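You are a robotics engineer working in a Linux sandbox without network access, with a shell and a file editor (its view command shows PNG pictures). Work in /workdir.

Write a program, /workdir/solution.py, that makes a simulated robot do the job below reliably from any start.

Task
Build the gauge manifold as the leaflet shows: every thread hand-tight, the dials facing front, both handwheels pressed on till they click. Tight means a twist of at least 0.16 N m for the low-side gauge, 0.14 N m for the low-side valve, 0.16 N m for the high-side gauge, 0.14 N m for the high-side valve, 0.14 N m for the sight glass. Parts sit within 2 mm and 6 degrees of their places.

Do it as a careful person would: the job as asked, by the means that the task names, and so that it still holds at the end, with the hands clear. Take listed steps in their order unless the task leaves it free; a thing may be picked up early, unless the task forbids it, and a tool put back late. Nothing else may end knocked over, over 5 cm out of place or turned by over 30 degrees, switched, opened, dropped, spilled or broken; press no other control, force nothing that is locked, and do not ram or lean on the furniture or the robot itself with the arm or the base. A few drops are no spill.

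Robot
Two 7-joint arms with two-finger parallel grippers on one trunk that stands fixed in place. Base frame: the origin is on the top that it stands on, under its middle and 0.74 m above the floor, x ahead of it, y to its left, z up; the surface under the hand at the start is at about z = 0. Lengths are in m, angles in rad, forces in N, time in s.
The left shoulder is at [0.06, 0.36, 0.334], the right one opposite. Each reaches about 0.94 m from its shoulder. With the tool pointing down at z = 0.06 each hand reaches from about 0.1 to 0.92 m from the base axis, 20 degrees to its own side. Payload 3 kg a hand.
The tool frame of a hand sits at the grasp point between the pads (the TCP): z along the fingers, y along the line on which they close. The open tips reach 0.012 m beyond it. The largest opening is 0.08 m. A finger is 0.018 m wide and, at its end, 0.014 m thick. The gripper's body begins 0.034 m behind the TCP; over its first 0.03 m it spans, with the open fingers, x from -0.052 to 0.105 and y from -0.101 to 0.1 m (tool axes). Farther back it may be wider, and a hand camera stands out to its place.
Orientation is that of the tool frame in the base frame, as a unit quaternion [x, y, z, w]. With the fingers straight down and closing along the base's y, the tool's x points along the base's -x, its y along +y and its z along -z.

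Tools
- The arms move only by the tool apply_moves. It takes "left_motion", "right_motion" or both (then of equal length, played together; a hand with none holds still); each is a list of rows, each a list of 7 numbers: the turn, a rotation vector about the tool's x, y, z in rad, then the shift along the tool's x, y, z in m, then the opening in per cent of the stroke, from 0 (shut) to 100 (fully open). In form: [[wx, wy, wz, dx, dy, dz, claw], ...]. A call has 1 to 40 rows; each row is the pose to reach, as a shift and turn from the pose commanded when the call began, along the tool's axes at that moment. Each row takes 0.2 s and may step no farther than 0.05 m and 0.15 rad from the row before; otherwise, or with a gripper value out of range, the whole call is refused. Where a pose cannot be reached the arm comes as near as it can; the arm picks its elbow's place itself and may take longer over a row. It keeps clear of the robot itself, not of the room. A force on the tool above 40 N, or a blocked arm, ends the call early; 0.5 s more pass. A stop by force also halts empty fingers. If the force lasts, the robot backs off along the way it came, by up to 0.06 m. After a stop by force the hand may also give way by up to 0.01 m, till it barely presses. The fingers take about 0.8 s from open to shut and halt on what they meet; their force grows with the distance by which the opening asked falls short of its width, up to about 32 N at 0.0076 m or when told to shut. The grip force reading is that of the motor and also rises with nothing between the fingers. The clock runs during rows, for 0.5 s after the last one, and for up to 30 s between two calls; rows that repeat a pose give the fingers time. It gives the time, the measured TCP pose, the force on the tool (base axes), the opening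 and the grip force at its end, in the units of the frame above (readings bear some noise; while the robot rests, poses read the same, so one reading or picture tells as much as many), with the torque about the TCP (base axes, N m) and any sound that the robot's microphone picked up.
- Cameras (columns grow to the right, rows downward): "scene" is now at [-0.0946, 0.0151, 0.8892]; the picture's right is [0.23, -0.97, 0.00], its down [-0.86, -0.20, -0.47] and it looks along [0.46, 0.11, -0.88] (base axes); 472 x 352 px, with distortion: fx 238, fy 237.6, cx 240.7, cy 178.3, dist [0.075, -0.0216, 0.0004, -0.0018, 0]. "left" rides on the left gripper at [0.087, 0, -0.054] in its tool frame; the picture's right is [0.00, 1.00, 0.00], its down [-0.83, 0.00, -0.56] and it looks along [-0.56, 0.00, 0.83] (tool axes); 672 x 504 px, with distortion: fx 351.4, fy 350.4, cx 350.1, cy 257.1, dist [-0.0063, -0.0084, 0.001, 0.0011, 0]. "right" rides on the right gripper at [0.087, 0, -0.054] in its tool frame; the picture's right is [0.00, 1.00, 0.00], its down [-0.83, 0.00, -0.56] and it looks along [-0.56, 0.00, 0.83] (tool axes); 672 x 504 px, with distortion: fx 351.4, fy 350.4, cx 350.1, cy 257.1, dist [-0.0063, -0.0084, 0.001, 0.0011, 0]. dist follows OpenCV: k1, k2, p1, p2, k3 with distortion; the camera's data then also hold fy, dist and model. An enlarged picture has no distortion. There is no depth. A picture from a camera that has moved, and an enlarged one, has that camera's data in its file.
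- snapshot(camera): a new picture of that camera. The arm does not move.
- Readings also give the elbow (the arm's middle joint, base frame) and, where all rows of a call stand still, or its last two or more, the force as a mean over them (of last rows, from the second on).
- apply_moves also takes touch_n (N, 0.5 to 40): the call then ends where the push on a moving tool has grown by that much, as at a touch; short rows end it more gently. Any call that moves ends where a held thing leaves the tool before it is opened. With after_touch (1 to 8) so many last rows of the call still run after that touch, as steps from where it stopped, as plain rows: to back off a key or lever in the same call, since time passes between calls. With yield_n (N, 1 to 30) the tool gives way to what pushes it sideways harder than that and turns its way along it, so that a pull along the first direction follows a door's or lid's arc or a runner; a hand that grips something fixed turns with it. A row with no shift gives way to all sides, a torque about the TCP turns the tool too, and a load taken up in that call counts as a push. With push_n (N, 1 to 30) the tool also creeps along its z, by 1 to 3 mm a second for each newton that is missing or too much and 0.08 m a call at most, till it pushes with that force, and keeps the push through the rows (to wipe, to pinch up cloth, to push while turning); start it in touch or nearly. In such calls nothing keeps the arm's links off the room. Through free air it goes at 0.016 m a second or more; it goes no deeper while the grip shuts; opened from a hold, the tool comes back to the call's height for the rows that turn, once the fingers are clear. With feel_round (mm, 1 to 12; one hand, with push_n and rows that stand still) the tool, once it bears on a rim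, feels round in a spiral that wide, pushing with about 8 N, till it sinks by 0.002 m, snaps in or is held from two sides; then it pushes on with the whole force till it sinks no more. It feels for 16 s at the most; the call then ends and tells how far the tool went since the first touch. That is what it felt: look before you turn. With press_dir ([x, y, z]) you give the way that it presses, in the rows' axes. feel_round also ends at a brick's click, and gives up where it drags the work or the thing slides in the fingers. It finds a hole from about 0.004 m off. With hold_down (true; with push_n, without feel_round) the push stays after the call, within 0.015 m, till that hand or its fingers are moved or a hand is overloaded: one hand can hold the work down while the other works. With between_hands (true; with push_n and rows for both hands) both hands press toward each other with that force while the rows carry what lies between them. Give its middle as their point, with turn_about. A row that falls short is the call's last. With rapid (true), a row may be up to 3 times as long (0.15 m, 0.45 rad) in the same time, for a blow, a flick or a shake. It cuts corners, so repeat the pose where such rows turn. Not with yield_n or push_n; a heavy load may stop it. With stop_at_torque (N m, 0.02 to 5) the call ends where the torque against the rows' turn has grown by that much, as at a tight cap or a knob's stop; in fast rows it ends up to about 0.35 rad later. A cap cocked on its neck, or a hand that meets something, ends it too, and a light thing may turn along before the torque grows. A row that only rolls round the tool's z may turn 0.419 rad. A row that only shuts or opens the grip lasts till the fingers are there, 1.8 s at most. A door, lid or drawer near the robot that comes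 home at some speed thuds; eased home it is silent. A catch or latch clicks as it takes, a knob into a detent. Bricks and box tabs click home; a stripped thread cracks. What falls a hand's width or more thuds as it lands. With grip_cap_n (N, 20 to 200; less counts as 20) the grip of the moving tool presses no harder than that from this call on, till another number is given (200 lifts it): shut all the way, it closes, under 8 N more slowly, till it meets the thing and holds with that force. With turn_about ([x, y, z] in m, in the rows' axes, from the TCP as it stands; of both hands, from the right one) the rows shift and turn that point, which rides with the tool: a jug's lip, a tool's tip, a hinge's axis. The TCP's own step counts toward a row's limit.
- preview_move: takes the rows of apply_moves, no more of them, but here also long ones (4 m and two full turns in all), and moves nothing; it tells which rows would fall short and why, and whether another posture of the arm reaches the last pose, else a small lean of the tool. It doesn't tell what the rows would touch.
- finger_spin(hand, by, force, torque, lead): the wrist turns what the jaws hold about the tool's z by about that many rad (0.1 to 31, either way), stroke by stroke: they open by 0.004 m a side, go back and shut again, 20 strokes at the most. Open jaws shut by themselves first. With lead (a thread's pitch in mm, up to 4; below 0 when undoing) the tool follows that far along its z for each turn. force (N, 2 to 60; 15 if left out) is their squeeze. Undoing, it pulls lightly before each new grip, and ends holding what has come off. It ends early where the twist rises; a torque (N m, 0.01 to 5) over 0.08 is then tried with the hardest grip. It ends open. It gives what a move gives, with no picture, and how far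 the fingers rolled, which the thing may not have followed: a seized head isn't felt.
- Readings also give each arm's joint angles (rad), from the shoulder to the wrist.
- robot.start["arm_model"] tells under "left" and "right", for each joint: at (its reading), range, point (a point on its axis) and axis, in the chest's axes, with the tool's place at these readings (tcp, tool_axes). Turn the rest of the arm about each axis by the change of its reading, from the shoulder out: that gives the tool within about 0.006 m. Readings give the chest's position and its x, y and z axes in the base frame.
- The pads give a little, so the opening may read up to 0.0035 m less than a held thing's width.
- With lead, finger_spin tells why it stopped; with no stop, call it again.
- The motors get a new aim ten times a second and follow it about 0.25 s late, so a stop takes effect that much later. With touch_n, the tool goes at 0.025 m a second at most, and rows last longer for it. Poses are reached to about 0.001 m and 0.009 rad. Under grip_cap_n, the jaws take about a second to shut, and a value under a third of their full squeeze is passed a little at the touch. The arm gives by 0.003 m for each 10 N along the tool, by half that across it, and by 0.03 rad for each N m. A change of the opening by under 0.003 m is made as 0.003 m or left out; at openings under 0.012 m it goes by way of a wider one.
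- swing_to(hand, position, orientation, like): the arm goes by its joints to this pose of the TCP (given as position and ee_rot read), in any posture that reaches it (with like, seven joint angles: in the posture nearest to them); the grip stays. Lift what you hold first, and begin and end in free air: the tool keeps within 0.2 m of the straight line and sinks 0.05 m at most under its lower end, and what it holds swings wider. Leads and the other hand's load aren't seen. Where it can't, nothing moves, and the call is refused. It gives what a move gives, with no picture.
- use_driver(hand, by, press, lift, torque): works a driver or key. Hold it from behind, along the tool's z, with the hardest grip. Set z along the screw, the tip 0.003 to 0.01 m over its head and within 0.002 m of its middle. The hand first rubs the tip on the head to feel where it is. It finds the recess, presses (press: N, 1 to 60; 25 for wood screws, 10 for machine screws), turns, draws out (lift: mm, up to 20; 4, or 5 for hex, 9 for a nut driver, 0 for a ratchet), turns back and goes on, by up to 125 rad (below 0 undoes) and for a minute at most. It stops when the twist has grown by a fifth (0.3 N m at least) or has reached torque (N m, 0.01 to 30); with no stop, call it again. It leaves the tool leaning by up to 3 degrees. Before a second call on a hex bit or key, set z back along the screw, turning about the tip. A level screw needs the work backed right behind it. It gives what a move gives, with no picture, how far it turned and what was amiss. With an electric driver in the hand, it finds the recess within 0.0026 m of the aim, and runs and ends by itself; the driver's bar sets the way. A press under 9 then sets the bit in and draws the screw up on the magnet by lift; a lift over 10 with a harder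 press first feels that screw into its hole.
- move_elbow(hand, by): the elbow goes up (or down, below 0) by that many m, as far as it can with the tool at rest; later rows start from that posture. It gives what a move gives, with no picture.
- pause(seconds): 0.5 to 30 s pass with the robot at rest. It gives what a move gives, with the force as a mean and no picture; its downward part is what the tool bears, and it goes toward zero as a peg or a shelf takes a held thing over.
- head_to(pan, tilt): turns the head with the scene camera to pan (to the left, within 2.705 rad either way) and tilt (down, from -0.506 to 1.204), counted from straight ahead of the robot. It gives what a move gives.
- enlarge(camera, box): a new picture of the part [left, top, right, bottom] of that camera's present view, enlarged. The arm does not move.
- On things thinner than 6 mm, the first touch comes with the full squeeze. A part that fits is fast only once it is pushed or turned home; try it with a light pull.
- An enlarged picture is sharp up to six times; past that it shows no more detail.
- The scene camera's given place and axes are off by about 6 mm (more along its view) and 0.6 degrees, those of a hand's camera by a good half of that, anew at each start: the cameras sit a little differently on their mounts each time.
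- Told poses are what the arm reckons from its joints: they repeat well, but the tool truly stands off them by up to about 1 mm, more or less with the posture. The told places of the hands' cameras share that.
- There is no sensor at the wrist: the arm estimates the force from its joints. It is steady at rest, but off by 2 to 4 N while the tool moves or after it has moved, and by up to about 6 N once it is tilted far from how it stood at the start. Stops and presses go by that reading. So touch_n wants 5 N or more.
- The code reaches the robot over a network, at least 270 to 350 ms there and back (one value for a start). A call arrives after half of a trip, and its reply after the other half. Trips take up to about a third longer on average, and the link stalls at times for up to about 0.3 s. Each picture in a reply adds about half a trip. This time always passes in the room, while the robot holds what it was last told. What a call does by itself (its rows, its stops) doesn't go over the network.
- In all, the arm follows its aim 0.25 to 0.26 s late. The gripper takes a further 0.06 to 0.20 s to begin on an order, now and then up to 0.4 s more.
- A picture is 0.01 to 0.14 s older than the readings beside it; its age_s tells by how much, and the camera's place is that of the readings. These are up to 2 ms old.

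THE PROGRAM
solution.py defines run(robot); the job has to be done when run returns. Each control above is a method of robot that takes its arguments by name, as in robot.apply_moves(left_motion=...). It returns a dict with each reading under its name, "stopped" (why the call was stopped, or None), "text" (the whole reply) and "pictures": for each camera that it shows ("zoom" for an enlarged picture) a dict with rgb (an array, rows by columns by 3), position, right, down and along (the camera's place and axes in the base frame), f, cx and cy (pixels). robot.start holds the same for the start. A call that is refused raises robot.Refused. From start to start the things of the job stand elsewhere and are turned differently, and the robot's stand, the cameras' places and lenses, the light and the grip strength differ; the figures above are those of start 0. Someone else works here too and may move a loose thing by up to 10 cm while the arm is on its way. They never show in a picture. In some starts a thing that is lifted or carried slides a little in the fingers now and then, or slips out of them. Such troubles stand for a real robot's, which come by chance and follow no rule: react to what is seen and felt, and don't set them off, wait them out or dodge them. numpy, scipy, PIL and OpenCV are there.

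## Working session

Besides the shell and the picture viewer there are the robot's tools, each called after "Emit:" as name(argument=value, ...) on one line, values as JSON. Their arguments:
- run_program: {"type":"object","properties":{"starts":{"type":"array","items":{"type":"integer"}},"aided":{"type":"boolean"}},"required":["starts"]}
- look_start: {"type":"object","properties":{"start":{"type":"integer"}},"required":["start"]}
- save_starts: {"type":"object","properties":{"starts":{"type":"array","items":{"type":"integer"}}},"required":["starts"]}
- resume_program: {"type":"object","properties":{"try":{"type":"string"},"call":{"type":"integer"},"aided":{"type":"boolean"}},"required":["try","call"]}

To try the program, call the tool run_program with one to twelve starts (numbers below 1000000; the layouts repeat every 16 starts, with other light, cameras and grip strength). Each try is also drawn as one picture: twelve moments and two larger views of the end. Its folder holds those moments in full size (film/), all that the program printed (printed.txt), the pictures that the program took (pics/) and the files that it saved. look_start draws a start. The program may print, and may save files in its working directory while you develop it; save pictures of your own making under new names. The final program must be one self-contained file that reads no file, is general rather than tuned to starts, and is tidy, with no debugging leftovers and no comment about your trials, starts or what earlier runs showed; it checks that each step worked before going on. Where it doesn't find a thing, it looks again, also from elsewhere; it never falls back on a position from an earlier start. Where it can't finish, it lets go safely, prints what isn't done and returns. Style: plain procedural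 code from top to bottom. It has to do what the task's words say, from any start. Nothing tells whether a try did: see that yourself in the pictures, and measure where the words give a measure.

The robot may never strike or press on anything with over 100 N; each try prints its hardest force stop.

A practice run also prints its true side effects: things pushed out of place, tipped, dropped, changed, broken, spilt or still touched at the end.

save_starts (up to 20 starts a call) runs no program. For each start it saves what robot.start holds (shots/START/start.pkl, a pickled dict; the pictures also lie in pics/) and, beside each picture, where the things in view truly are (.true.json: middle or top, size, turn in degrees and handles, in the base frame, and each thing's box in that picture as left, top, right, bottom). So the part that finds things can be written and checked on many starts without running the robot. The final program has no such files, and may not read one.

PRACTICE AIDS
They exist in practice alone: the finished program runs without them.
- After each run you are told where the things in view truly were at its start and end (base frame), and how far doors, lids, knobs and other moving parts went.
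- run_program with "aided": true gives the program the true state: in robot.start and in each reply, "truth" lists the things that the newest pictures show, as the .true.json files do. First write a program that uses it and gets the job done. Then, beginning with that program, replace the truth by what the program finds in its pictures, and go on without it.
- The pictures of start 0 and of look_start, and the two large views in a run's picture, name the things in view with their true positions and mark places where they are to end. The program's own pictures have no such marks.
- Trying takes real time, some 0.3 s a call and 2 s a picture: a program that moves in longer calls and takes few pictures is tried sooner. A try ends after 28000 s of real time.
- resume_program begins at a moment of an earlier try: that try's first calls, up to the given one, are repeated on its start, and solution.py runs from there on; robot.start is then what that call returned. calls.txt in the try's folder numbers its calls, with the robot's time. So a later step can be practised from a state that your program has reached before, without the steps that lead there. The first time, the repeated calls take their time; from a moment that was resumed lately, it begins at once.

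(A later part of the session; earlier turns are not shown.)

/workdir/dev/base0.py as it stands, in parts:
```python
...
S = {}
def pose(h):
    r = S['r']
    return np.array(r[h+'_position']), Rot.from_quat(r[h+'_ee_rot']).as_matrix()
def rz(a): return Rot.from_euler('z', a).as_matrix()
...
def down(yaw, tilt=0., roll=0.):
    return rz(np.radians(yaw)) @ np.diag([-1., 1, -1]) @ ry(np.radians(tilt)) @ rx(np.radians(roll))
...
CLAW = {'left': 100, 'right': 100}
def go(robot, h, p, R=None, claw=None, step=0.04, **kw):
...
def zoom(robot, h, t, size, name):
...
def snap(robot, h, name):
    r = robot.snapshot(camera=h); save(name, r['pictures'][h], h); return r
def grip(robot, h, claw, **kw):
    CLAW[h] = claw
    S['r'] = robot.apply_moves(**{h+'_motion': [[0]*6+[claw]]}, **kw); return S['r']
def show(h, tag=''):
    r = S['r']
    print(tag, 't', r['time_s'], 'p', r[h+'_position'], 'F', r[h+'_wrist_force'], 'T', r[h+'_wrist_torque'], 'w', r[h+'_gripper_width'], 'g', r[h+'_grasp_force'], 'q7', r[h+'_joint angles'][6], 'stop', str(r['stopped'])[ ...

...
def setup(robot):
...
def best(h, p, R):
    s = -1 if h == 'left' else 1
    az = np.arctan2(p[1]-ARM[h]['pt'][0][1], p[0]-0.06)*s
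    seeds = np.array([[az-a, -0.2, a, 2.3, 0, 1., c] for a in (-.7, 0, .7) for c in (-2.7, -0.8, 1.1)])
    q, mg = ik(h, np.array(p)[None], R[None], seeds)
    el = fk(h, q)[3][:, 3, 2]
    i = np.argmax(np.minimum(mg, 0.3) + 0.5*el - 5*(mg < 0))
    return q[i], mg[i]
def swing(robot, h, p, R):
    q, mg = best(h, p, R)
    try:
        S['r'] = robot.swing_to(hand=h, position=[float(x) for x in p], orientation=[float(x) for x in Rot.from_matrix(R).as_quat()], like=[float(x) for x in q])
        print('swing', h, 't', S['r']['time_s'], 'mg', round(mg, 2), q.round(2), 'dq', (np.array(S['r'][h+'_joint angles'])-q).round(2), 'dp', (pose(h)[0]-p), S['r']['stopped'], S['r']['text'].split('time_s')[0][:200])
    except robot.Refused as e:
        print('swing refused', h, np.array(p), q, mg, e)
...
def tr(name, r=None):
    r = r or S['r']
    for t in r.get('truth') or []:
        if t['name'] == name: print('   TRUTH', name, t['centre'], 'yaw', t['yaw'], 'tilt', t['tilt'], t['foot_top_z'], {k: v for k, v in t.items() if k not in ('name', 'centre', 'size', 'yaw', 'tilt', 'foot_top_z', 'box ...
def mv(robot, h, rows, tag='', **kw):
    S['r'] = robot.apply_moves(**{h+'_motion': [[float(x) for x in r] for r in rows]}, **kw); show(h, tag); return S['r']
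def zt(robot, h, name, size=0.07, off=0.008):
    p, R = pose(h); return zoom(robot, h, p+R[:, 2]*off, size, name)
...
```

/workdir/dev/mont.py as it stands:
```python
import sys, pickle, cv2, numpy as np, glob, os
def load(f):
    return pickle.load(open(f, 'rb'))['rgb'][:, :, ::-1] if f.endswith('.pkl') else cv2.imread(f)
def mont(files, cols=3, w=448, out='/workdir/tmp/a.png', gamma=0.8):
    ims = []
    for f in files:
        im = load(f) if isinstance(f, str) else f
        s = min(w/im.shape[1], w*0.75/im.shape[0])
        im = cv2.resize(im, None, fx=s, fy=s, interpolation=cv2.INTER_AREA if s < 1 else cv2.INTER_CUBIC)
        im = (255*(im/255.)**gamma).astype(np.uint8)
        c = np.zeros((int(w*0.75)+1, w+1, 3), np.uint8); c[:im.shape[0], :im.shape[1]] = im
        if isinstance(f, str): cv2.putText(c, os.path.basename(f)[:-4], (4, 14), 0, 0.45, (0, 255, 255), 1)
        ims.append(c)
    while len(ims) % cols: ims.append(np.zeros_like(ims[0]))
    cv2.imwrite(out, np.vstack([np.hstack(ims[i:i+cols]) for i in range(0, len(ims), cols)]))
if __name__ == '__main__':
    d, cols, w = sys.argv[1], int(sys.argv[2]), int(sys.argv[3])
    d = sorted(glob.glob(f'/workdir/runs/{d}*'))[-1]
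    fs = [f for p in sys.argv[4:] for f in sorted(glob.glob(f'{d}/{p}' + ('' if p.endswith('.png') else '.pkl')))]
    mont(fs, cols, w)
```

```bash
cd /workdir; grep -n finger runs/008_start4/calls.txt; cat > dev/e4.py <<'EOF'
def run(robot):
    setup(robot); h = 'right'; n = 'sight glass'
    p, R = pose(h)
    CLAW[h] = 52
    mv(robot, h, [[0, 0, -0.4*k, 0, 0, 0, 52] for k in range(1, 9)], 'back')
    grip(robot, h, 0); show(h)
    for i in range(6):
        mv(robot, h, [[0, 0, 0.1*k, 0, 0, 0, 0] for k in range(1, 5)], 'turn')
    for i in range(14):
        mv(robot, h, [[0, 0, 0.025*k, 0, 0, 0, 0] for k in range(1, 3)], 'turn')
        if i % 2: tr(n, zt(robot, h, 'x'))
EOF
cat dev/base0.py dev/e4.py > solution.py
```

```text
18:18 44.7 s finger_spin
20:20 74.0 s finger_spin
22:22 103.0 s finger_spin
24:24 128.6 s finger_spin
26:26 141.4 s finger_spin
28:28 153.6 s finger_spin
```

Emit:
resume_program(try="008_start4", call=22, aided=true)

```text
start 4: the program ran to its end; ended at 138 s after 29 calls; force stops 0; side effects: mf glass is still touched; picture: runs/009_start4/film.png
truly, at the start (base frame, m): sight glass middle [0.243, -0.004, 0.011], turned 21.0 degrees; low-side valve middle [0.164, 0.191, 0.011], turned 127.0 degrees; high-side valve middle [0.452, -0.002, 0.011], turned 118.0 degrees; low-side handwheel middle [0.201, 0.106, 0.008], turned -106.0 degrees; high-side handwheel middle [0.221, -0.127, 0.008], turned -77.0 degrees; low-side gauge middle [0.41, 0.165, 0.052], turned -90.0 degrees; high-side gauge middle [0.399, -0.172, 0.046], turned -81.0 degrees; leaflet middle [0.613, -0.076, 0.133], turned -89.0 degrees; hose chart middle [0.639, -0.65, 0.133], turned -90.0 degrees; blue coupling middle [0.352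, -0.462, 0.008], turned -173.0 degrees; green coupling middle [0.307, -0.377, 0.008], turned -173.0 degrees
truly, at the end (base frame, m): sight glass middle [0.355, -0.03, 0.048], turned -154.0 degrees; low-side valve middle [0.164, 0.191, 0.011], turned 127.0 degrees; high-side valve middle [0.452, -0.002, 0.011], turned 118.0 degrees; low-side handwheel middle [0.201, 0.106, 0.008], turned -106.0 degrees; high-side handwheel middle [0.221, -0.127, 0.008], turned -77.0 degrees; low-side gauge middle [0.41, 0.165, 0.052], turned -90.0 degrees; high-side gauge middle [0.399, -0.172, 0.046], turned -81.0 degrees; leaflet middle [0.613, -0.076, 0.133], turned -89.0 degrees; yellow coupling middle [0.217, -0.332, 0.008], turned -173.0 degrees
op None | 
turn t 114.9 p [0.3551, -0.0302, 0.0611] F [3.0, 0.7, 0.5] T [-0.08, -0.08, -0.11] w 0.0266 g 23.2 q7 1.044 stop None | 
turn t 116.5 p [0.3552, -0.0305, 0.061] F [4.3, 1.2, -0.1] T [0.06, -0.03, -0.17] w 0.0266 g 23.8 q7 1.391 stop None | 
turn t 117.8 p [0.3552, -0.0305, 0.061] F [1.3, -3.4, 0.9] T [0.12, 0.01, -0.02] w 0.0266 g 22.8 q7 1.445 stop None | 
turn t 119.0 p [0.3552, -0.0305, 0.061] F [-1.1, -3.7, 0.7] T [0.11, -0.23, -0.11] w 0.0266 g 23.0 q7 1.484 stop None | 
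   TRUTH sight glass [0.355, -0.03, 0.048] yaw -120.0 tilt 0 [0.037, 0.059] {}
turn t 120.8 p [0.3552, -0.0305, 0.061] F [-1.5, -3.1, 0.6] T [0.15, -0.08, -0.09] w 0.0266 g 22.2 q7 1.524 stop None | 
turn t 122.0 p [0.3552, -0.0305, 0.061] F [-0.9, -3.2, 0.9] T [-0.01, -0.09, -0.09] w 0.0266 g 22.9 q7 1.566 stop None | 
   TRUTH sight glass [0.355, -0.03, 0.048] yaw -126.0 tilt 0 [0.037, 0.059] {}
turn t 123.8 p [0.3551, -0.0305, 0.0609] F [-0.6, -4.0, 0.3] T [0.07, -0.11, -0.02] w 0.0266 g 23.1 q7 1.616 stop None | 
turn t 125.0 p [0.3551, -0.0305, 0.0609] F [-1.1, -3.1, -0.1] T [0.08, -0.03, -0.08] w 0.0266 g 23.3 q7 1.656 stop None | 
   TRUTH sight glass [0.355, -0.03, 0.048] yaw -131.0 tilt 0 [0.037, 0.059] {}
turn t 126.7 p [0.3551, -0.0305, 0.0609] F [-1.0, -3.0, 0.9] T [0.01, -0.15, -0.15] w 0.0266 g 22.9 q7 1.7 stop None | 
turn t 128.0 p [0.3551, -0.0305, 0.0609] F [0.5, -5.3, 0.1] T [0.06, -0.15, -0.07] w 0.0266 g 23.0 q7 1.73 stop None | 
   TRUTH sight glass [0.355, -0.03, 0.048] yaw -137.0 tilt 0 [0.037, 0.059] {}
turn t 129.7 p [0.3551, -0.0305, 0.0609] F [-1.6, -3.6, 1.0] T [0.06, -0.24, 0.04] w 0.0266 g 23.1 q7 1.772 stop None | 
turn t 130.9 p [0.3551, -0.0305, 0.0609] F [-0.6, -3.8, -0.2] T [0.17, -0.02, 0.14] w 0.0266 g 23.2 q7 1.817 stop None | 
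   TRUTH sight glass [0.355, -0.03, 0.048] yaw -143.0 tilt 0 [0.037, 0.059] {}
turn t 132.7 p [0.3551, -0.0305, 0.0609] F [-0.1, -2.9, 0.1] T [-0.05, -0.17, -0.08] w 0.0266 g 23.4 q7 1.861 stop None | 
turn t 133.9 p [0.355, -0.0305, 0.0609] F [-0.3, -3.5, -0.3] T [0.13, -0.15, 0.0] w 0.0266 g 23.4 q7 1.894 stop None | 
   TRUTH sight glass [0.355, -0.03, 0.048] yaw -148.0 tilt 0 [0.037, 0.059] {}
turn t 135.6 p [0.3551, -0.0305, 0.0609] F [-0.1, -3.0, 0.4] T [-0.14, -0.14, 0.0] w 0.0266 g 22.9 q7 1.92 stop None | 
turn t 136.9 p [0.355, -0.0305, 0.061] F [-0.9, -3.9, 0.9] T [-0.09, -0.39, -0.02] w 0.0266 g 23.2 q7 1.927 stop None | 
   TRUTH sight glass [0.355, -0.03, 0.048] yaw -154.0 tilt 0 [0.037, 0.059] {}
```

```bash
cd /workdir; cat > dev/pr.sh <<'EOF'
#!/bin/bash
d=$(ls -d /workdir/runs/${1}* | tail -1); cat $d/printed.txt
EOF
chmod +x dev/pr.sh; dev/pr.sh 0 | head -12 | cut -c1-200
```

```text
back t 105.4 p [0.3545, -0.03, 0.0614] F [-0.7, 0.0, -1.3] T [0.12, -0.13, -0.18] w 0.0417 g 0.1 q7 -0.714 stop None | 
 t 106.7 p [0.3548, -0.0299, 0.0615] F [0.8, 0.1, -1.5] T [0.0, -0.14, -0.03] w 0.0266 g 22.8 q7 -0.709 stop None | 
turn t 108.3 p [0.3549, -0.0299, 0.0615] F [0.3, -0.8, 0.6] T [0.08, -0.04, -0.1] w 0.0266 g 22.4 q7 -0.358 stop None | 
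turn t 110.0 p [0.355, -0.0298, 0.0613] F [-0.1, 0.0, 2.0] T [0.07, -0.13, -0.04] w 0.0266 g 23.1 q7 -0.01 stop None | 
turn t 111.6 p [0.3551, -0.0299, 0.0612] F [1.7, -0.6, 0.9] T [0.15, -0.08, -0.2] w 0.0266 g 23.2 q7 0.34 stop None | 
turn t 113.3 p [0.3551, -0.0301, 0.0612] F [2.4, -0.9, 0.9] T [0.18, -0.16, 0.06] w 0.0266 g 22.8 q7 0.691 stop None | 
turn t 114.9 p [0.3551, -0.0302, 0.0611] F [3.0, 0.7, 0.5] T [-0.08, -0.08, -0.11] w 0.0266 g 23.2 q7 1.044 stop None | 
turn t 116.5 p [0.3552, -0.0305, 0.061] F [4.3, 1.2, -0.1] T [0.06, -0.03, -0.17] w 0.0266 g 23.8 q7 1.391 stop None | 
turn t 117.8 p [0.3552, -0.0305, 0.061] F [1.3, -3.4, 0.9] T [0.12, 0.01, -0.02] w 0.0266 g 22.8 q7 1.445 stop None | 
turn t 119.0 p [0.3552, -0.0305, 0.061] F [-1.1, -3.7, 0.7] T [0.11, -0.23, -0.11] w 0.0266 g 23.0 q7 1.484 stop None | 
   TRUTH sight glass [0.355, -0.03, 0.048] yaw -120.0 tilt 0 [0.037, 0.059] {}
turn t 120.8 p [0.3552, -0.0305, 0.061] F [-1.5, -3.1, 0.6] T [0.15, -0.08, -0.09] w 0.0266 g 22.2 q7 1.524 stop None | 
```

```bash
cd /workdir; cat > dev/e4.py <<'EOF'
def run(robot):
    setup(robot); h = 'right'; n = 'sight glass'
    for t in (0.1, 0.14, 0.17, 0.2, 0.25, 0.3, 0.4, 0.5, 0.7, 1.0):
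        S['r'] = robot.finger_spin(hand=h, by=3.5 if t == 0.1 else 1.0, lead=1.4, torque=t); show(h, f'spin {t}'); tr(n, zt(robot, h, 'x'))
EOF
cat dev/base0.py dev/e4.py > solution.py
```

```text
(no output)
```

Emit:
resume_program(try="008_start4", call=22, aided=true)

```text
start 4: the program ran to its end; ended at 249 s after 20 calls; force stops 0; side effects: none; picture: runs/010_start4/film.png
truly, at the start (base frame, m): sight glass middle [0.243, -0.004, 0.011], turned 21.0 degrees; low-side valve middle [0.164, 0.191, 0.011], turned 127.0 degrees; high-side valve middle [0.452, -0.002, 0.011], turned 118.0 degrees; low-side handwheel middle [0.201, 0.106, 0.008], turned -106.0 degrees; high-side handwheel middle [0.221, -0.127, 0.008], turned -77.0 degrees; low-side gauge middle [0.41, 0.165, 0.052], turned -90.0 degrees; high-side gauge middle [0.399, -0.172, 0.046], turned -81.0 degrees; leaflet middle [0.613, -0.076, 0.133], turned -89.0 degrees; hose chart middle [0.639, -0.65, 0.133], turned -90.0 degrees; blue coupling middle [0.352, -0.462, 0.008], turned -173.0 degrees; green coupling middle [0.307, -0.377, 0.008], turned -173.0 degrees
truly, at the end (base frame, m): sight glass middle [0.355, -0.03, 0.048], turned -167.0 degrees; low-side valve middle [0.164, 0.191, 0.011], turned 127.0 degrees; high-side valve middle [0.452, -0.002, 0.011], turned 118.0 degrees; low-side handwheel middle [0.201, 0.106, 0.008], turned -106.0 degrees; high-side handwheel middle [0.221, -0.127, 0.008], turned -77.0 degrees; low-side gauge middle [0.41, 0.165, 0.052], turned -90.0 degrees; high-side gauge middle [0.399, -0.172, 0.046], turned -81.0 degrees; leaflet middle [0.613, -0.076, 0.133], turned -89.0 degrees; yellow coupling middle [0.217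, -0.332, 0.008], turned -173.0 degrees
e asked for | fingers rolled: 2.845 / strokes: 3
   TRUTH sight glass [0.355, -0.03, 0.048] yaw -148.0 tilt 0 [0.037, 0.059] {}
spin 0.14 t 142.5 p [0.3546, -0.0299, 0.061] F [-1.5, 0.3, -0.7] T [0.07, -0.14, -0.1] w 0.0416 g 0.1 q7 1.138 stop the twist at the wrist rose to the torque asked for | fingers rolled: 0.017 / strokes: 2
   TRUTH sight glass [0.355, -0.03, 0.048] yaw -152.0 tilt 0 [0.037, 0.059] {}
spin 0.17 t 155.1 p [0.3547, -0.0299, 0.0608] F [-1.5, 0.6, -0.7] T [-0.16, -0.18, -0.01] w 0.0416 g 0.1 q7 1.218 stop the twist at the wrist rose to the torque asked for | fingers rolled: 0.017 / strokes: 2
   TRUTH sight glass [0.355, -0.03, 0.048] yaw -156.0 tilt 0 [0.037, 0.059] {}
spin 0.2 t 167.7 p [0.3546, -0.0297, 0.0607] F [-0.5, -1.0, 0.4] T [0.21, -0.15, -0.14] w 0.0416 g 0.0 q7 1.288 stop the twist at the wrist rose to the torque asked for | fingers rolled: 0.035 / strokes: 2
   TRUTH sight glass [0.355, -0.03, 0.048] yaw -160.0 tilt 0 [0.037, 0.059] {}
spin 0.25 t 180.4 p [0.3546, -0.0299, 0.0605] F [-1.1, -0.6, -0.4] T [0.17, -0.13, -0.06] w 0.0416 g 0.1 q7 1.41 stop the twist at the wrist rose to the torque asked for | fingers rolled: 0.035 / strokes: 2
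   TRUTH sight glass [0.355, -0.03, 0.048] yaw -167.0 tilt 0 [0.037, 0.059] {}
spin 0.3 t 193.3 p [0.3543, -0.0296, 0.0604] F [-0.1, 0.4, 0.4] T [-0.06, 0.03, -0.13] w 0.0417 g 0.1 q7 1.477 stop the twist at the wrist rose to the torque asked for | fingers rolled: 0.017 / strokes: 2
   TRUTH sight glass [0.355, -0.03, 0.048] yaw -167.0 tilt 0 [0.037, 0.059] {}
spin 0.4 t 209.5 p [0.3547, -0.03, 0.0603] F [0.0, -0.7, -0.5] T [-0.05, -0.04, -0.13] w 0.0417 g 0.1 q7 1.288 stop None | fingers rolled: 0.995 / strokes: 2
   TRUTH sight glass [0.355, -0.03, 0.048] yaw -167.0 tilt 0 [0.037, 0.059] {}
spin 0.5 t 225.5 p [0.3548, -0.0302, 0.0602] F [-0.8, 0.5, 2.2] T [-0.06, -0.04, -0.24] w 0.0417 g 0.0 q7 1.248 stop None | fingers rolled: 0.995 / strokes: 2
   TRUTH sight glass [0.355, -0.03, 0.048] yaw -167.0 tilt 0 [0.037, 0.059] {}
spin 0.7 t 234.3 p [0.3548, -0.03, 0.0602] F [-0.2, -1.1, 1.2] T [0.01, 0.02, -0.07] w 0.0418 g 0.1 q7 2.066 stop None | fingers rolled: 0.995 / strokes: 1
   TRUTH sight glass [0.355, -0.03, 0.048] yaw -167.0 tilt 0 [0.037, 0.059] {}
spin 1.0 t 248.6 p [0.3549, -0.0299, 0.06] F [-1.5, -0.6, -0.4] T [0.12, -0.12, -0.2] w 0.0417 g 0.1 q7 2.061 stop None | fingers rolled: 0.995 / strokes: 1
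   TRUTH sight glass [0.355, -0.03, 0.048] yaw -167.0 tilt 0 [0.037, 0.059] {}
```

```bash
cd /workdir; cat > dev/e3.py <<'EOF'
def run(robot):
    setup(robot); h = 'right'; n = 'high-side valve'
    go(robot, 'left', [0.35, 0.4, 0.35], down(0))
    up = np.array([0, 0, 1.]); a = np.radians(-124); s = np.array([np.cos(a), np.sin(a), 0]); al = np.radians(43)
    z = -(np.cos(al)*up+np.sin(al)*s); x = np.sin(al)*up-np.cos(al)*s; R = np.c_[x, np.cross(z, x), z]
    c = np.array([0.253, 0.087, 0.011])
    swing(robot, h, c-0.15*z, R)
    go(robot, h, c-0.06*z, R, claw=55)
    c = np.array(tr(n, snap(robot, h, 's'))['centre'])
    g = c + 0.001*s + 0.0055*up
    go(robot, h, g-0.05*z, R)
    go(robot, h, g, R, step=0.005, touch_n=8)
    zt(robot, h, 'a0')
    grip(robot, h, 0); show(h, 'grip'); tr(n, zt(robot, h, 'a1'))
    go(robot, h, g+0.1*up, R); t = tr(n, zt(robot, h, 'a2')); show(h)
    Q = Rot.from_rotvec(np.cross(s, up)*np.pi/2).as_matrix()
    hole = np.array([0.355, 0.07-0.118, 0.046])
    for yaw in range(0, 360, 30):
        R2 = rz(np.radians(yaw)) @ Q @ R
        print(yaw, R2[:, 2], best(h, hole+0.02*up, R2), best('left', hole+0.02*up, R2)[1])
    R2 = rz(np.radians(124)) @ Q @ R
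    off = R2 @ R.T @ (g-c)
    swing(robot, h, hole+0.12*up, R2); tr(n, zt(robot, h, 'a3'))
    go(robot, h, hole+0.03*up+off, R2, step=0.01, touch_n=8); show(h); tr(n, zt(robot, h, 'a4'))
EOF
cat dev/base0.py dev/e3.py > solution.py
```

```text
(no output)
```

Emit:
run_program(starts=[2], aided=true)

```text
start 2: the program ran to its end; ended at 26 s after 15 calls; force stops 0; side effects: mf high valve is still touched; picture: runs/011_start2/film.png
truly, at the start (base frame, m): sight glass middle [0.432, -0.032, 0.011], turned 29.0 degrees; low-side valve middle [0.18, 0.143, 0.011], turned -13.0 degrees; high-side valve middle [0.253, 0.087, 0.011], turned -124.0 degrees; low-side handwheel middle [0.175, 0.057, 0.008], turned 66.0 degrees; high-side handwheel middle [0.261, -0.004, 0.008], turned -40.0 degrees; low-side gauge middle [0.452, 0.194, 0.013], turned 169.0 degrees; high-side gauge middle [0.41, -0.125, 0.052], turned -90.0 degrees; leaflet middle [0.612, 0.015, 0.133], turned -88.0 degrees; blue coupling middle [0.352, -0.362, 0.008], turned -173.0 degrees; green coupling middle [0.307, -0.277, 0.008], turned -173.0 degrees; hose chart middle [0.639, -0.55, 0.133], turned -90.0 degrees; red coupling middle [0.262, -0.342, 0.008], turned -173.0 degrees; yellow coupling middle [0.217, -0.232, 0.008], turned -173.0 degrees
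truly, at the end (base frame, m): low-side valve middle [0.18, 0.143, 0.011], turned -13.0 degrees; high-side valve middle [0.355, -0.047, 0.077], turned 180.0 degrees; low-side handwheel middle [0.175, 0.057, 0.008], turned 66.0 degrees; high-side handwheel middle [0.261, -0.004, 0.008], turned -40.0 degrees; low-side gauge middle [0.452, 0.194, 0.013], turned 169.0 degrees; high-side gauge middle [0.41, -0.125, 0.052], turned -90.0 degrees; yellow coupling middle [0.217, -0.232, 0.008], turned -173.0 degrees; green coupling middle [0.307, -0.277, 0.008], turned -173.0 degrees; leaflet middle [0.612, 0.015, 0.133], turned -88.0 degrees
.0, 0.022] {}
   TRUTH high-side valve [0.252, 0.086, 0.111] yaw -116.0 tilt 90 [0.1, 0.122] {}
 t 16.3 p [0.2521, 0.0854, 0.1167] F [-3.4, -1.7, -1.1] T [0.32, -0.18, -0.45] w 0.0243 g 24.9 q7 -0.353 stop None | 
0 [-0.409  -0.6063 -0.682 ] (array([ 0.7066,  0.5931,  0.1521,  1.9878, -0.166 ,  1.3919, -3.1482]), np.float64(0.4994937910076116)) 0.72993671217615
30 [-0.051  -0.7296 -0.682 ] (array([ 0.6386,  0.5699,  0.3394,  2.0767, -0.5527,  1.3551, -3.2848]), np.float64(0.3629740412514244)) 0.6333239490067966
60 [ 0.3206 -0.6573 -0.682 ] (array([ 0.4076,  0.5602,  0.6449,  2.2408, -1.0073,  1.3198, -3.3731]), np.float64(0.2746267792706494)) 0.20009113983921845
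90 [ 0.6063 -0.409  -0.682 ] (array([ 2.4047,  1.0142, -1.0937,  2.5606,  0.3206,  0.4139,  1.6769]), np.float64(0.4000043624515388)) 0.2609012779017741
120 [ 0.7296 -0.051  -0.682 ] (array([ 2.2282,  0.9169, -0.787 ,  2.6411,  1.101 , -0.2398,  0.6332]), np.float64(0.33615665178466814)) 0.43338680338931646
150 [ 0.6573  0.3206 -0.682 ] (array([-0.7796,  1.2171,  1.1966,  2.7748, -2.6782,  1.2306,  1.8935]), np.float64(0.1834765114680863)) 0.41206808734884404
180 [ 0.409   0.6063 -0.682 ] (array([ 1.9955,  0.5161, -1.0218,  2.6761,  2.7543,  0.7135, -2.4783]), np.float64(0.10799400875831511)) 0.3373700347171369
210 [ 0.051   0.7296 -0.682 ] (array([ 0.7333,  0.2627, -0.0335,  2.616 ,  2.108 ,  0.6655, -2.8249]), np.float64(0.4209170025888036)) 0.3417045423545342
240 [-0.3206  0.6573 -0.682 ] (array([ 0.5232,  0.3196,  0.0777,  2.5214,  1.4193,  0.7969, -2.7234]), np.float64(0.5154355234984158)) 0.5050356723632294
270 [-0.6063  0.409  -0.682 ] (array([ 0.5776,  0.4096, -0.0059,  2.3469,  0.9109,  1.0212, -2.726 ]), np.float64(0.690009439353743)) 0.6885897923167246
300 [-0.7296  0.051  -0.682 ] (array([ 0.5695,  0.5064,  0.0528,  2.1557,  0.4964,  1.2091, -2.8039]), np.float64(0.8438318449964113)) 0.9365550601484522
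330 [-0.6573 -0.3206 -0.682 ] (array([ 0.7396,  0.5745, -0.0132,  2.0142,  0.2095,  1.3596, -3.0015]), np.float64(0.646247140580571)) 0.9282250525188807
swing refused right [ 0.355 -0.048  0.166] [-0.5025 -0.793   1.7474  2.871   0.2839 -0.0942  1.1084] 0.16588847420879205 it found no way there; nothing moved
   TRUTH high-side valve [0.252, 0.086, 0.111] yaw -115.0 tilt 90 [0.1, 0.122] {}
 t 25.4 p [0.3495, -0.0468, 0.0771] F [-3.8, -1.2, -1.5] T [0.07, -0.27, -0.06] w 0.0243 g 24.5 q7 -3.416 stop None | 
   TRUTH high-side valve [0.355, -0.047, 0.077] yaw 180.0 tilt 0 [0.056, 0.098] {}
```

```bash
cd /workdir; python3 dev/mont.py 0 3 400 'a?' 'film/11*.png'; dev/pr.sh 0 | head -12 | cut -c1-200
```

```text
swing right t 6.5 mg 0.16 [ 1.47 -0.01 -0.27  2.75 -2.7   0.37 -0.25] dq [-0.49  0.    0.49 -0.   -0.01 -0.    0.02] dp [ 0.      0.0002 -0.0003] None 
   TRUTH high-side valve [0.253, 0.087, 0.011] yaw -124.0 tilt 90 [0.0, 0.022] {}
grip t 14.4 p [0.2529, 0.0864, 0.0167] F [-2.1, -2.0, -0.2] T [0.12, -0.02, -0.25] w 0.0243 g 24.9 q7 -0.262 stop None | 
   TRUTH high-side valve [0.253, 0.086, 0.011] yaw -41.0 tilt 90 [0.0, 0.022] {}
   TRUTH high-side valve [0.252, 0.086, 0.111] yaw -116.0 tilt 90 [0.1, 0.122] {}
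 t 16.3 p [0.2521, 0.0854, 0.1167] F [-3.4, -1.7, -1.1] T [0.32, -0.18, -0.45] w 0.0243 g 24.9 q7 -0.353 stop None | 
0 [-0.409  -0.6063 -0.682 ] (array([ 0.7066,  0.5931,  0.1521,  1.9878, -0.166 ,  1.3919, -3.1482]), np.float64(0.4994937910076116)) 0.72993671217615
30 [-0.051  -0.7296 -0.682 ] (array([ 0.6386,  0.5699,  0.3394,  2.0767, -0.5527,  1.3551, -3.2848]), np.float64(0.3629740412514244)) 0.6333239490067966
60 [ 0.3206 -0.6573 -0.682 ] (array([ 0.4076,  0.5602,  0.6449,  2.2408, -1.0073,  1.3198, -3.3731]), np.float64(0.2746267792706494)) 0.20009113983921845
90 [ 0.6063 -0.409  -0.682 ] (array([ 2.4047,  1.0142, -1.0937,  2.5606,  0.3206,  0.4139,  1.6769]), np.float64(0.4000043624515388)) 0.2609012779017741
120 [ 0.7296 -0.051  -0.682 ] (array([ 2.2282,  0.9169, -0.787 ,  2.6411,  1.101 , -0.2398,  0.6332]), np.float64(0.33615665178466814)) 0.43338680338931646
150 [ 0.6573  0.3206 -0.682 ] (array([-0.7796,  1.2171,  1.1966,  2.7748, -2.6782,  1.2306,  1.8935]), np.float64(0.1834765114680863)) 0.41206808734884404
```

View /workdir/tmp/a.png

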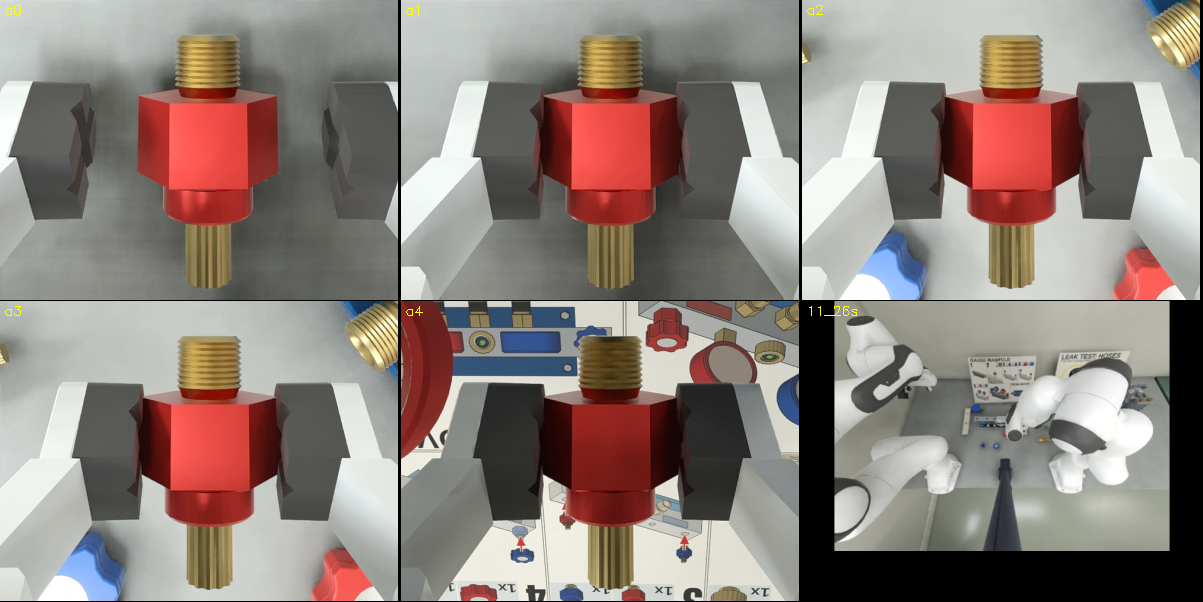

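```bash
cd /workdir; cat > dev/e4.py <<'EOF'
def run(robot):
    setup(robot); h = 'right'; n = 'high-side valve'; CLAW[h] = 0
    p0, R = pose(h); up = np.array([0, 0, 1.]); dn = [float(x) for x in -R.T @ up]
    for off in ([0, -1], [0, 0.5], [2, -1], [-2, -3], [0, -1]):
        print('OFFSET', off)
        p = p0+np.r_[off, -7]*1e-3
        go(robot, h, p, R, step=0.005)
        go(robot, h, p-0.012*up, R, step=0.001, touch_n=5); show(h, 'touch'); tr(n, zt(robot, h, 'x'))
        mv(robot, h, [[0]*7]*8, 'push', push_n=7, press_dir=dn); tr(n, zt(robot, h, 'x'))
        if pose(h)[0][2] > 0.0645:
            mv(robot, h, [[0]*7]*3, 'feel', push_n=8, press_dir=dn, feel_round=4); tr(n, zt(robot, h, 'x'))
        pe = pose(h)[0]
        if off != [0, -1] or 'done' not in S: go(robot, h, pe+0.012*up, R, step=0.004)
        S['done'] = 1
    grip(robot, h, 50); tr(n, zt(robot, h, 'a0'))
    go(robot, h, pe-0.05*R[:, 2], R, step=0.01); tr(n, zt(robot, h, 'a1', 0.08, 0.05))
EOF
cat dev/base0.py dev/e4.py > solution.py
```

```text
(no output)
```

Emit:
resume_program(try="011_start2", call=15, aided=true)

```text
refused: call: 1 to 14 in that try
```

```bash
cd /workdir; dev/pr.sh 0 | grep -v '^go' | sed 's/ T \[[^]]*\]//; s/stopped in row.*//; s/high-side valve//' | cut -c1-260
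```

```text
swing right t 6.5 mg 0.16 [ 1.47 -0.01 -0.27  2.75 -2.7   0.37 -0.25] dq [-0.49  0.    0.49 -0.   -0.01 -0.    0.02] dp [ 0.      0.0002 -0.0003] None 
   TRUTH  [0.253, 0.087, 0.011] yaw -124.0 tilt 90 [0.0, 0.022] {}
grip t 14.4 p [0.2529, 0.0864, 0.0167] F [-2.1, -2.0, -0.2] w 0.0243 g 24.9 q7 -0.262 stop None | 
   TRUTH  [0.253, 0.086, 0.011] yaw -41.0 tilt 90 [0.0, 0.022] {}
   TRUTH  [0.252, 0.086, 0.111] yaw -116.0 tilt 90 [0.1, 0.122] {}
 t 16.3 p [0.2521, 0.0854, 0.1167] F [-3.4, -1.7, -1.1] w 0.0243 g 24.9 q7 -0.353 stop None | 
0 [-0.409  -0.6063 -0.682 ] (array([ 0.7066,  0.5931,  0.1521,  1.9878, -0.166 ,  1.3919, -3.1482]), np.float64(0.4994937910076116)) 0.72993671217615
30 [-0.051  -0.7296 -0.682 ] (array([ 0.6386,  0.5699,  0.3394,  2.0767, -0.5527,  1.3551, -3.2848]), np.float64(0.3629740412514244)) 0.6333239490067966
60 [ 0.3206 -0.6573 -0.682 ] (array([ 0.4076,  0.5602,  0.6449,  2.2408, -1.0073,  1.3198, -3.3731]), np.float64(0.2746267792706494)) 0.20009113983921845
90 [ 0.6063 -0.409  -0.682 ] (array([ 2.4047,  1.0142, -1.0937,  2.5606,  0.3206,  0.4139,  1.6769]), np.float64(0.4000043624515388)) 0.2609012779017741
120 [ 0.7296 -0.051  -0.682 ] (array([ 2.2282,  0.9169, -0.787 ,  2.6411,  1.101 , -0.2398,  0.6332]), np.float64(0.33615665178466814)) 0.43338680338931646
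150 [ 0.6573  0.3206 -0.682 ] (array([-0.7796,  1.2171,  1.1966,  2.7748, -2.6782,  1.2306,  1.8935]), np.float64(0.1834765114680863)) 0.41206808734884404
180 [ 0.409   0.6063 -0.682 ] (array([ 1.9955,  0.5161, -1.0218,  2.6761,  2.7543,  0.7135, -2.4783]), np.float64(0.10799400875831511)) 0.3373700347171369
210 [ 0.051   0.7296 -0.682 ] (array([ 0.7333,  0.2627, -0.0335,  2.616 ,  2.108 ,  0.6655, -2.8249]), np.float64(0.4209170025888036)) 0.3417045423545342
240 [-0.3206  0.6573 -0.682 ] (array([ 0.5232,  0.3196,  0.0777,  2.5214,  1.4193,  0.7969, -2.7234]), np.float64(0.5154355234984158)) 0.5050356723632294
270 [-0.6063  0.409  -0.682 ] (array([ 0.5776,  0.4096, -0.0059,  2.3469,  0.9109,  1.0212, -2.726 ]), np.float64(0.690009439353743)) 0.6885897923167246
300 [-0.7296  0.051  -0.682 ] (array([ 0.5695,  0.5064,  0.0528,  2.1557,  0.4964,  1.2091, -2.8039]), np.float64(0.8438318449964113)) 0.9365550601484522
330 [-0.6573 -0.3206 -0.682 ] (array([ 0.7396,  0.5745, -0.0132,  2.0142,  0.2095,  1.3596, -3.0015]), np.float64(0.646247140580571)) 0.9282250525188807
swing refused right [ 0.355 -0.048  0.166] [-0.5025 -0.793   1.7474  2.871   0.2839 -0.0942  1.1084] 0.16588847420879205 it found no way there; nothing moved
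   TRUTH  [0.252, 0.086, 0.111] yaw -115.0 tilt 90 [0.1, 0.122] {}
 t 25.4 p [0.3495, -0.0468, 0.0771] F [-3.8, -1.2, -1.5] w 0.0243 g 24.5 q7 -3.416 stop None | 
   TRUTH  [0.355, -0.047, 0.077] yaw 180.0 tilt 0 [0.056, 0.098] {}
```

Emit:
resume_program(try="011_start2", call=14, aided=true)

```text
start 2: the program ran to its end; ended at 79 s after 37 calls; force stops 1, the hardest at 40 N; side effects: none; picture: runs/012_start2/film.png
truly, at the start (base frame, m): sight glass middle [0.432, -0.032, 0.011], turned 29.0 degrees; low-side valve middle [0.18, 0.143, 0.011], turned -13.0 degrees; high-side valve middle [0.253, 0.087, 0.011], turned -124.0 degrees; low-side handwheel middle [0.175, 0.057, 0.008], turned 66.0 degrees; high-side handwheel middle [0.261, -0.004, 0.008], turned -40.0 degrees; low-side gauge middle [0.452, 0.194, 0.013], turned 169.0 degrees; high-side gauge middle [0.41, -0.125, 0.052], turned -90.0 degrees; leaflet middle [0.612, 0.015, 0.133], turned -88.0 degrees; blue coupling middle [0.352, -0.362, 0.008], turned -173.0 degrees; green coupling middle [0.307, -0.277, 0.008], turned -173.0 degrees; hose chart middle [0.639, -0.55, 0.133], turned -90.0 degrees; red coupling middle [0.262, -0.342, 0.008], turned -173.0 degrees; yellow coupling middle [0.217, -0.232, 0.008], turned -173.0 degrees
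truly, at the end (base frame, m): sight glass middle [0.432, -0.032, 0.011], turned 29.0 degrees; low-side valve middle [0.18, 0.143, 0.011], turned -13.0 degrees; high-side valve middle [0.355, -0.048, 0.059], turned 180.0 degrees; low-side handwheel middle [0.175, 0.057, 0.008], turned 66.0 degrees; high-side handwheel middle [0.261, -0.004, 0.008], turned -40.0 degrees; low-side gauge middle [0.452, 0.194, 0.013], turned 169.0 degrees; high-side gauge middle [0.41, -0.125, 0.052], turned -90.0 degrees; yellow coupling middle [0.217, -0.232, 0.008], turned -173.0 degrees; leaflet middle [0.612, 0.015, 0.133], turned -88.0 degrees; red coupling middle [0.262, -0.342, 0.008], turned -173.0 degrees
0.358, -0.048, 0.067] yaw 178.0 tilt 1 [0.046, 0.088] {}
feel t 52.6 p [0.3486, -0.0474, 0.0611] F [-1.7, -0.6, 2.4] T [0.04, 0.25, -0.15] w 0.0243 g 25.4 q7 -3.348 stop stopped in row 3 (right hand): it sank and bears again, or is held from two sides; the commanded pose is now t | the right tool went since the first touch: [-0.0028, 0.0002, -0.006] / stops so far: 1, the hardest at 40 N
   TRUTH high-side valve [0.355, -0.048, 0.061] yaw 178.0 tilt 0 [0.04, 0.082] {}
OFFSET [-2, -3]
go right [ 0.3472 -0.0497  0.0577] err 0.0092 0.004 stopped in row 5 (right hand): the force on the tool changed by as muc
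touch t 57.3 p [0.3471, -0.0493, 0.0669] F [-2.0, 0.6, 0.8] T [0.07, 0.0, -0.09] w 0.0243 g 25.5 q7 -3.367 stop stopped in row 5 (right hand): the force on the tool changed by as much as was asked; the commanded pose now l | stops so far: 1, the hardest at 40 N
   TRUTH high-side valve [0.353, -0.049, 0.067] yaw 178.0 tilt 1 [0.046, 0.088] {}
push t 60.2 p [0.3477, -0.0486, 0.0663] F [0.1, 1.2, 6.4] T [0.13, -0.18, -0.03] w 0.0243 g 25.2 q7 -3.348 stop None | stops so far: 1, the hardest at 40 N
   TRUTH high-side valve [0.354, -0.049, 0.066] yaw 178.0 tilt 1 [0.045, 0.087] {}
feel t 64.4 p [0.3483, -0.0478, 0.0612] F [-1.9, -0.2, 0.2] T [0.16, -0.12, -0.02] w 0.0243 g 25.1 q7 -3.358 stop stopped in row 3 (right hand): it sank and bears again, or is held from two sides; the commanded pose is now t | the right tool went since the first touch: [0.0007, 0.0008, -0.0052] / stops so far: 1, the hardest at 40 N
   TRUTH high-side valve [0.355, -0.048, 0.061] yaw 180.0 tilt 0 [0.04, 0.082] {}
OFFSET [0, -1]
go right [ 0.3492 -0.0477  0.0577] err 0.0035 0.006 stopped in row 11 (right hand): the force on the tool changed by as mu
touch t 70.5 p [0.3487, -0.0476, 0.0612] F [-3.4, -1.1, 2.0] T [0.18, -0.02, 0.05] w 0.0243 g 25.2 q7 -3.332 stop stopped in row 11 (right hand): the force on the tool changed by as much as was asked; the commanded pose now  | stops so far: 1, the hardest at 40 N
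   TRUTH high-side valve [0.355, -0.048, 0.061] yaw 180.0 tilt 1 [0.04, 0.082] {}
push t 73.4 p [0.3486, -0.0475, 0.0611] F [-3.5, -1.5, 5.7] T [0.12, -0.05, 0.05] w 0.0243 g 24.8 q7 -3.334 stop None | stops so far: 1, the hardest at 40 N
   TRUTH high-side valve [0.355, -0.048, 0.061] yaw 180.0 tilt 1 [0.04, 0.082] {}
   TRUTH high-side valve [0.355, -0.048, 0.059] yaw 180.0 tilt 0 [0.038, 0.08] {}
   TRUTH high-side valve [0.355, -0.048, 0.059] yaw 180.0 tilt 0 [0.038, 0.08] {}
```

```bash
cd /workdir; cat > dev/pr.sh <<'EOF'
#!/bin/bash
d=$(ls -d /workdir/runs/${1}* | tail -1); cat $d/printed.txt | grep -v '^go.*force on' | sed 's/ T \[[^]]*\]//; s/stopped in row.*//; s/TRUTH [a-z -]*/TRUTH /; s/ {}//' | cut -c1-260
EOF
dev/pr.sh 0
```

```text
OFFSET [0, -1]
touch t 29.6 p [0.349, -0.0479, 0.0611] F [-2.0, -1.0, 2.6] w 0.0243 g 24.6 q7 -3.335 stop 
   TRUTH [0.355, -0.048, 0.061] yaw -180.0 tilt 0 [0.04, 0.082]
push t 32.6 p [0.349, -0.0479, 0.0611] F [-2.1, -1.8, 6.1] w 0.0243 g 24.8 q7 -3.335 stop None | 
   TRUTH [0.355, -0.048, 0.061] yaw 180.0 tilt 0 [0.04, 0.082]
OFFSET [0, 0.5]
touch t 37.4 p [0.3496, -0.047, 0.066] F [-2.2, -3.4, -0.3] w 0.0243 g 25.5 q7 -3.368 stop 
   TRUTH [0.355, -0.047, 0.066] yaw 180.0 tilt 0 [0.045, 0.087]
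push t 40.0 p [0.3487, -0.0474, 0.0609] F [-4.0, -2.2, -0.2] w 0.0243 g 24.5 q7 -3.341 stop 
   TRUTH [0.355, -0.047, 0.061] yaw 178.0 tilt 1 [0.04, 0.082]
OFFSET [2, -1]
touch t 45.0 p [0.351, -0.0474, 0.0672] F [-2.5, 0.2, 0.4] w 0.0243 g 25.2 q7 -3.367 stop 
   TRUTH [0.357, -0.048, 0.067] yaw 178.0 tilt 1 [0.046, 0.088]
push t 47.8 p [0.3515, -0.0478, 0.0672] F [-2.6, -1.4, 7.8] w 0.0243 g 24.7 q7 -3.363 stop None | stops so far: 1, the hardest at 40 N
   TRUTH [0.358, -0.048, 0.067] yaw 178.0 tilt 1 [0.046, 0.088]
feel t 52.6 p [0.3486, -0.0474, 0.0611] F [-1.7, -0.6, 2.4] w 0.0243 g 25.4 q7 -3.348 stop 
   TRUTH [0.355, -0.048, 0.061] yaw 178.0 tilt 0 [0.04, 0.082]
OFFSET [-2, -3]
touch t 57.3 p [0.3471, -0.0493, 0.0669] F [-2.0, 0.6, 0.8] w 0.0243 g 25.5 q7 -3.367 stop 
   TRUTH [0.353, -0.049, 0.067] yaw 178.0 tilt 1 [0.046, 0.088]
push t 60.2 p [0.3477, -0.0486, 0.0663] F [0.1, 1.2, 6.4] w 0.0243 g 25.2 q7 -3.348 stop None | stops so far: 1, the hardest at 40 N
   TRUTH [0.354, -0.049, 0.066] yaw 178.0 tilt 1 [0.045, 0.087]
feel t 64.4 p [0.3483, -0.0478, 0.0612] F [-1.9, -0.2, 0.2] w 0.0243 g 25.1 q7 -3.358 stop 
   TRUTH [0.355, -0.048, 0.061] yaw 180.0 tilt 0 [0.04, 0.082]
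OFFSET [0, -1]
touch t 70.5 p [0.3487, -0.0476, 0.0612] F [-3.4, -1.1, 2.0] w 0.0243 g 25.2 q7 -3.332 stop 
   TRUTH [0.355, -0.048, 0.061] yaw 180.0 tilt 1 [0.04, 0.082]
push t 73.4 p [0.3486, -0.0475, 0.0611] F [-3.5, -1.5, 5.7] w 0.0243 g 24.8 q7 -3.334 stop None | stops so far: 1, the hardest at 40 N
   TRUTH [0.355, -0.048, 0.061] yaw 180.0 tilt 1 [0.04, 0.082]
   TRUTH [0.355, -0.048, 0.059] yaw 180.0 tilt 0 [0.038, 0.08]
   TRUTH [0.355, -0.048, 0.059] yaw 180.0 tilt 0 [0.038, 0.08]
```

```bash
cd /workdir; tail -3 runs/012_start2/calls.txt; cat > dev/e4.py <<'EOF'
def run(robot):
    setup(robot); h = 'right'; n = 'high-side valve'; CLAW[h] = 50; up = np.array([0, 0, 1.])
    p0, R = pose(h)
    go(robot, h, p0+0.15*up, R)
    swing(robot, h, np.array([0.3, -0.4, 0.35]), down(30))
    h = 'left'; hole = np.array([0.355, -0.048, 0.046])
    swing(robot, h, hole+0.12*up, down(-30))
    go(robot, h, hole+0.05*up, down(-30), claw=45); zt(robot, h, 'a0', 0.08, 0.04)
    go(robot, h, hole+0.019*up, down(-30), step=0.005, touch_n=8); zt(robot, h, 'a1')
    for i in range(30):
        S['r'] = r = robot.finger_spin(hand=h, by=1.047, lead=1.0, torque=0.2); show(h, 'spin')
        if i % 3 == 0 or r['stopped']: tr(n, zt(robot, h, f'b{i:02d}'))
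        if r['stopped']: break
        go(robot, h, [hole[0], hole[1], pose(h)[0][2]], down(-30), claw=42)
    for t in (0.2, 0.25, 0.3):
        S['r'] = r = robot.finger_spin(hand=h, by=0.4, lead=1.0, torque=t); show(h, f'spin {t}'); tr(n, zt(robot, h, f'c{t}'))
    go(robot, h, hole+0.1*up, pose(h)[1], claw=70)
    n = 'high-side handwheel'; R = down(-50)
    go(robot, h, [0.261, -0.004, 0.146], R)
    go(robot, h, [0.261, -0.004, 0.06], R); c = tr(n, zt(robot, h, 'd0', 0.08, 0.05))['centre']
    go(robot, h, [c[0], c[1], 0.06], R)
    go(robot, h, [c[0], c[1], 0.016], R, step=0.005, touch_n=8)
    grip(robot, h, 0); show(h); tr(n, zt(robot, h, 'd1'))
    go(robot, h, [c[0], c[1], 0.12], R); t = tr(n, zt(robot, h, 'd2'))
    zoom(robot, 'right', pose(h)[0], 0.1, 'd3')
    off = pose(h)[0]-t['centre']; off[2] = 0
    go(robot, h, hole+0.074*up+off, R)
    go(robot, h, hole+0.054*up+off, R, step=0.01); tr(n, zt(robot, h, 'd4'))
EOF
cat dev/base0.py dev/e4.py > solution.py
```

```text
49 75.8 s enlarge
50 77.9 s apply_moves
51 78.2 s enlarge
```

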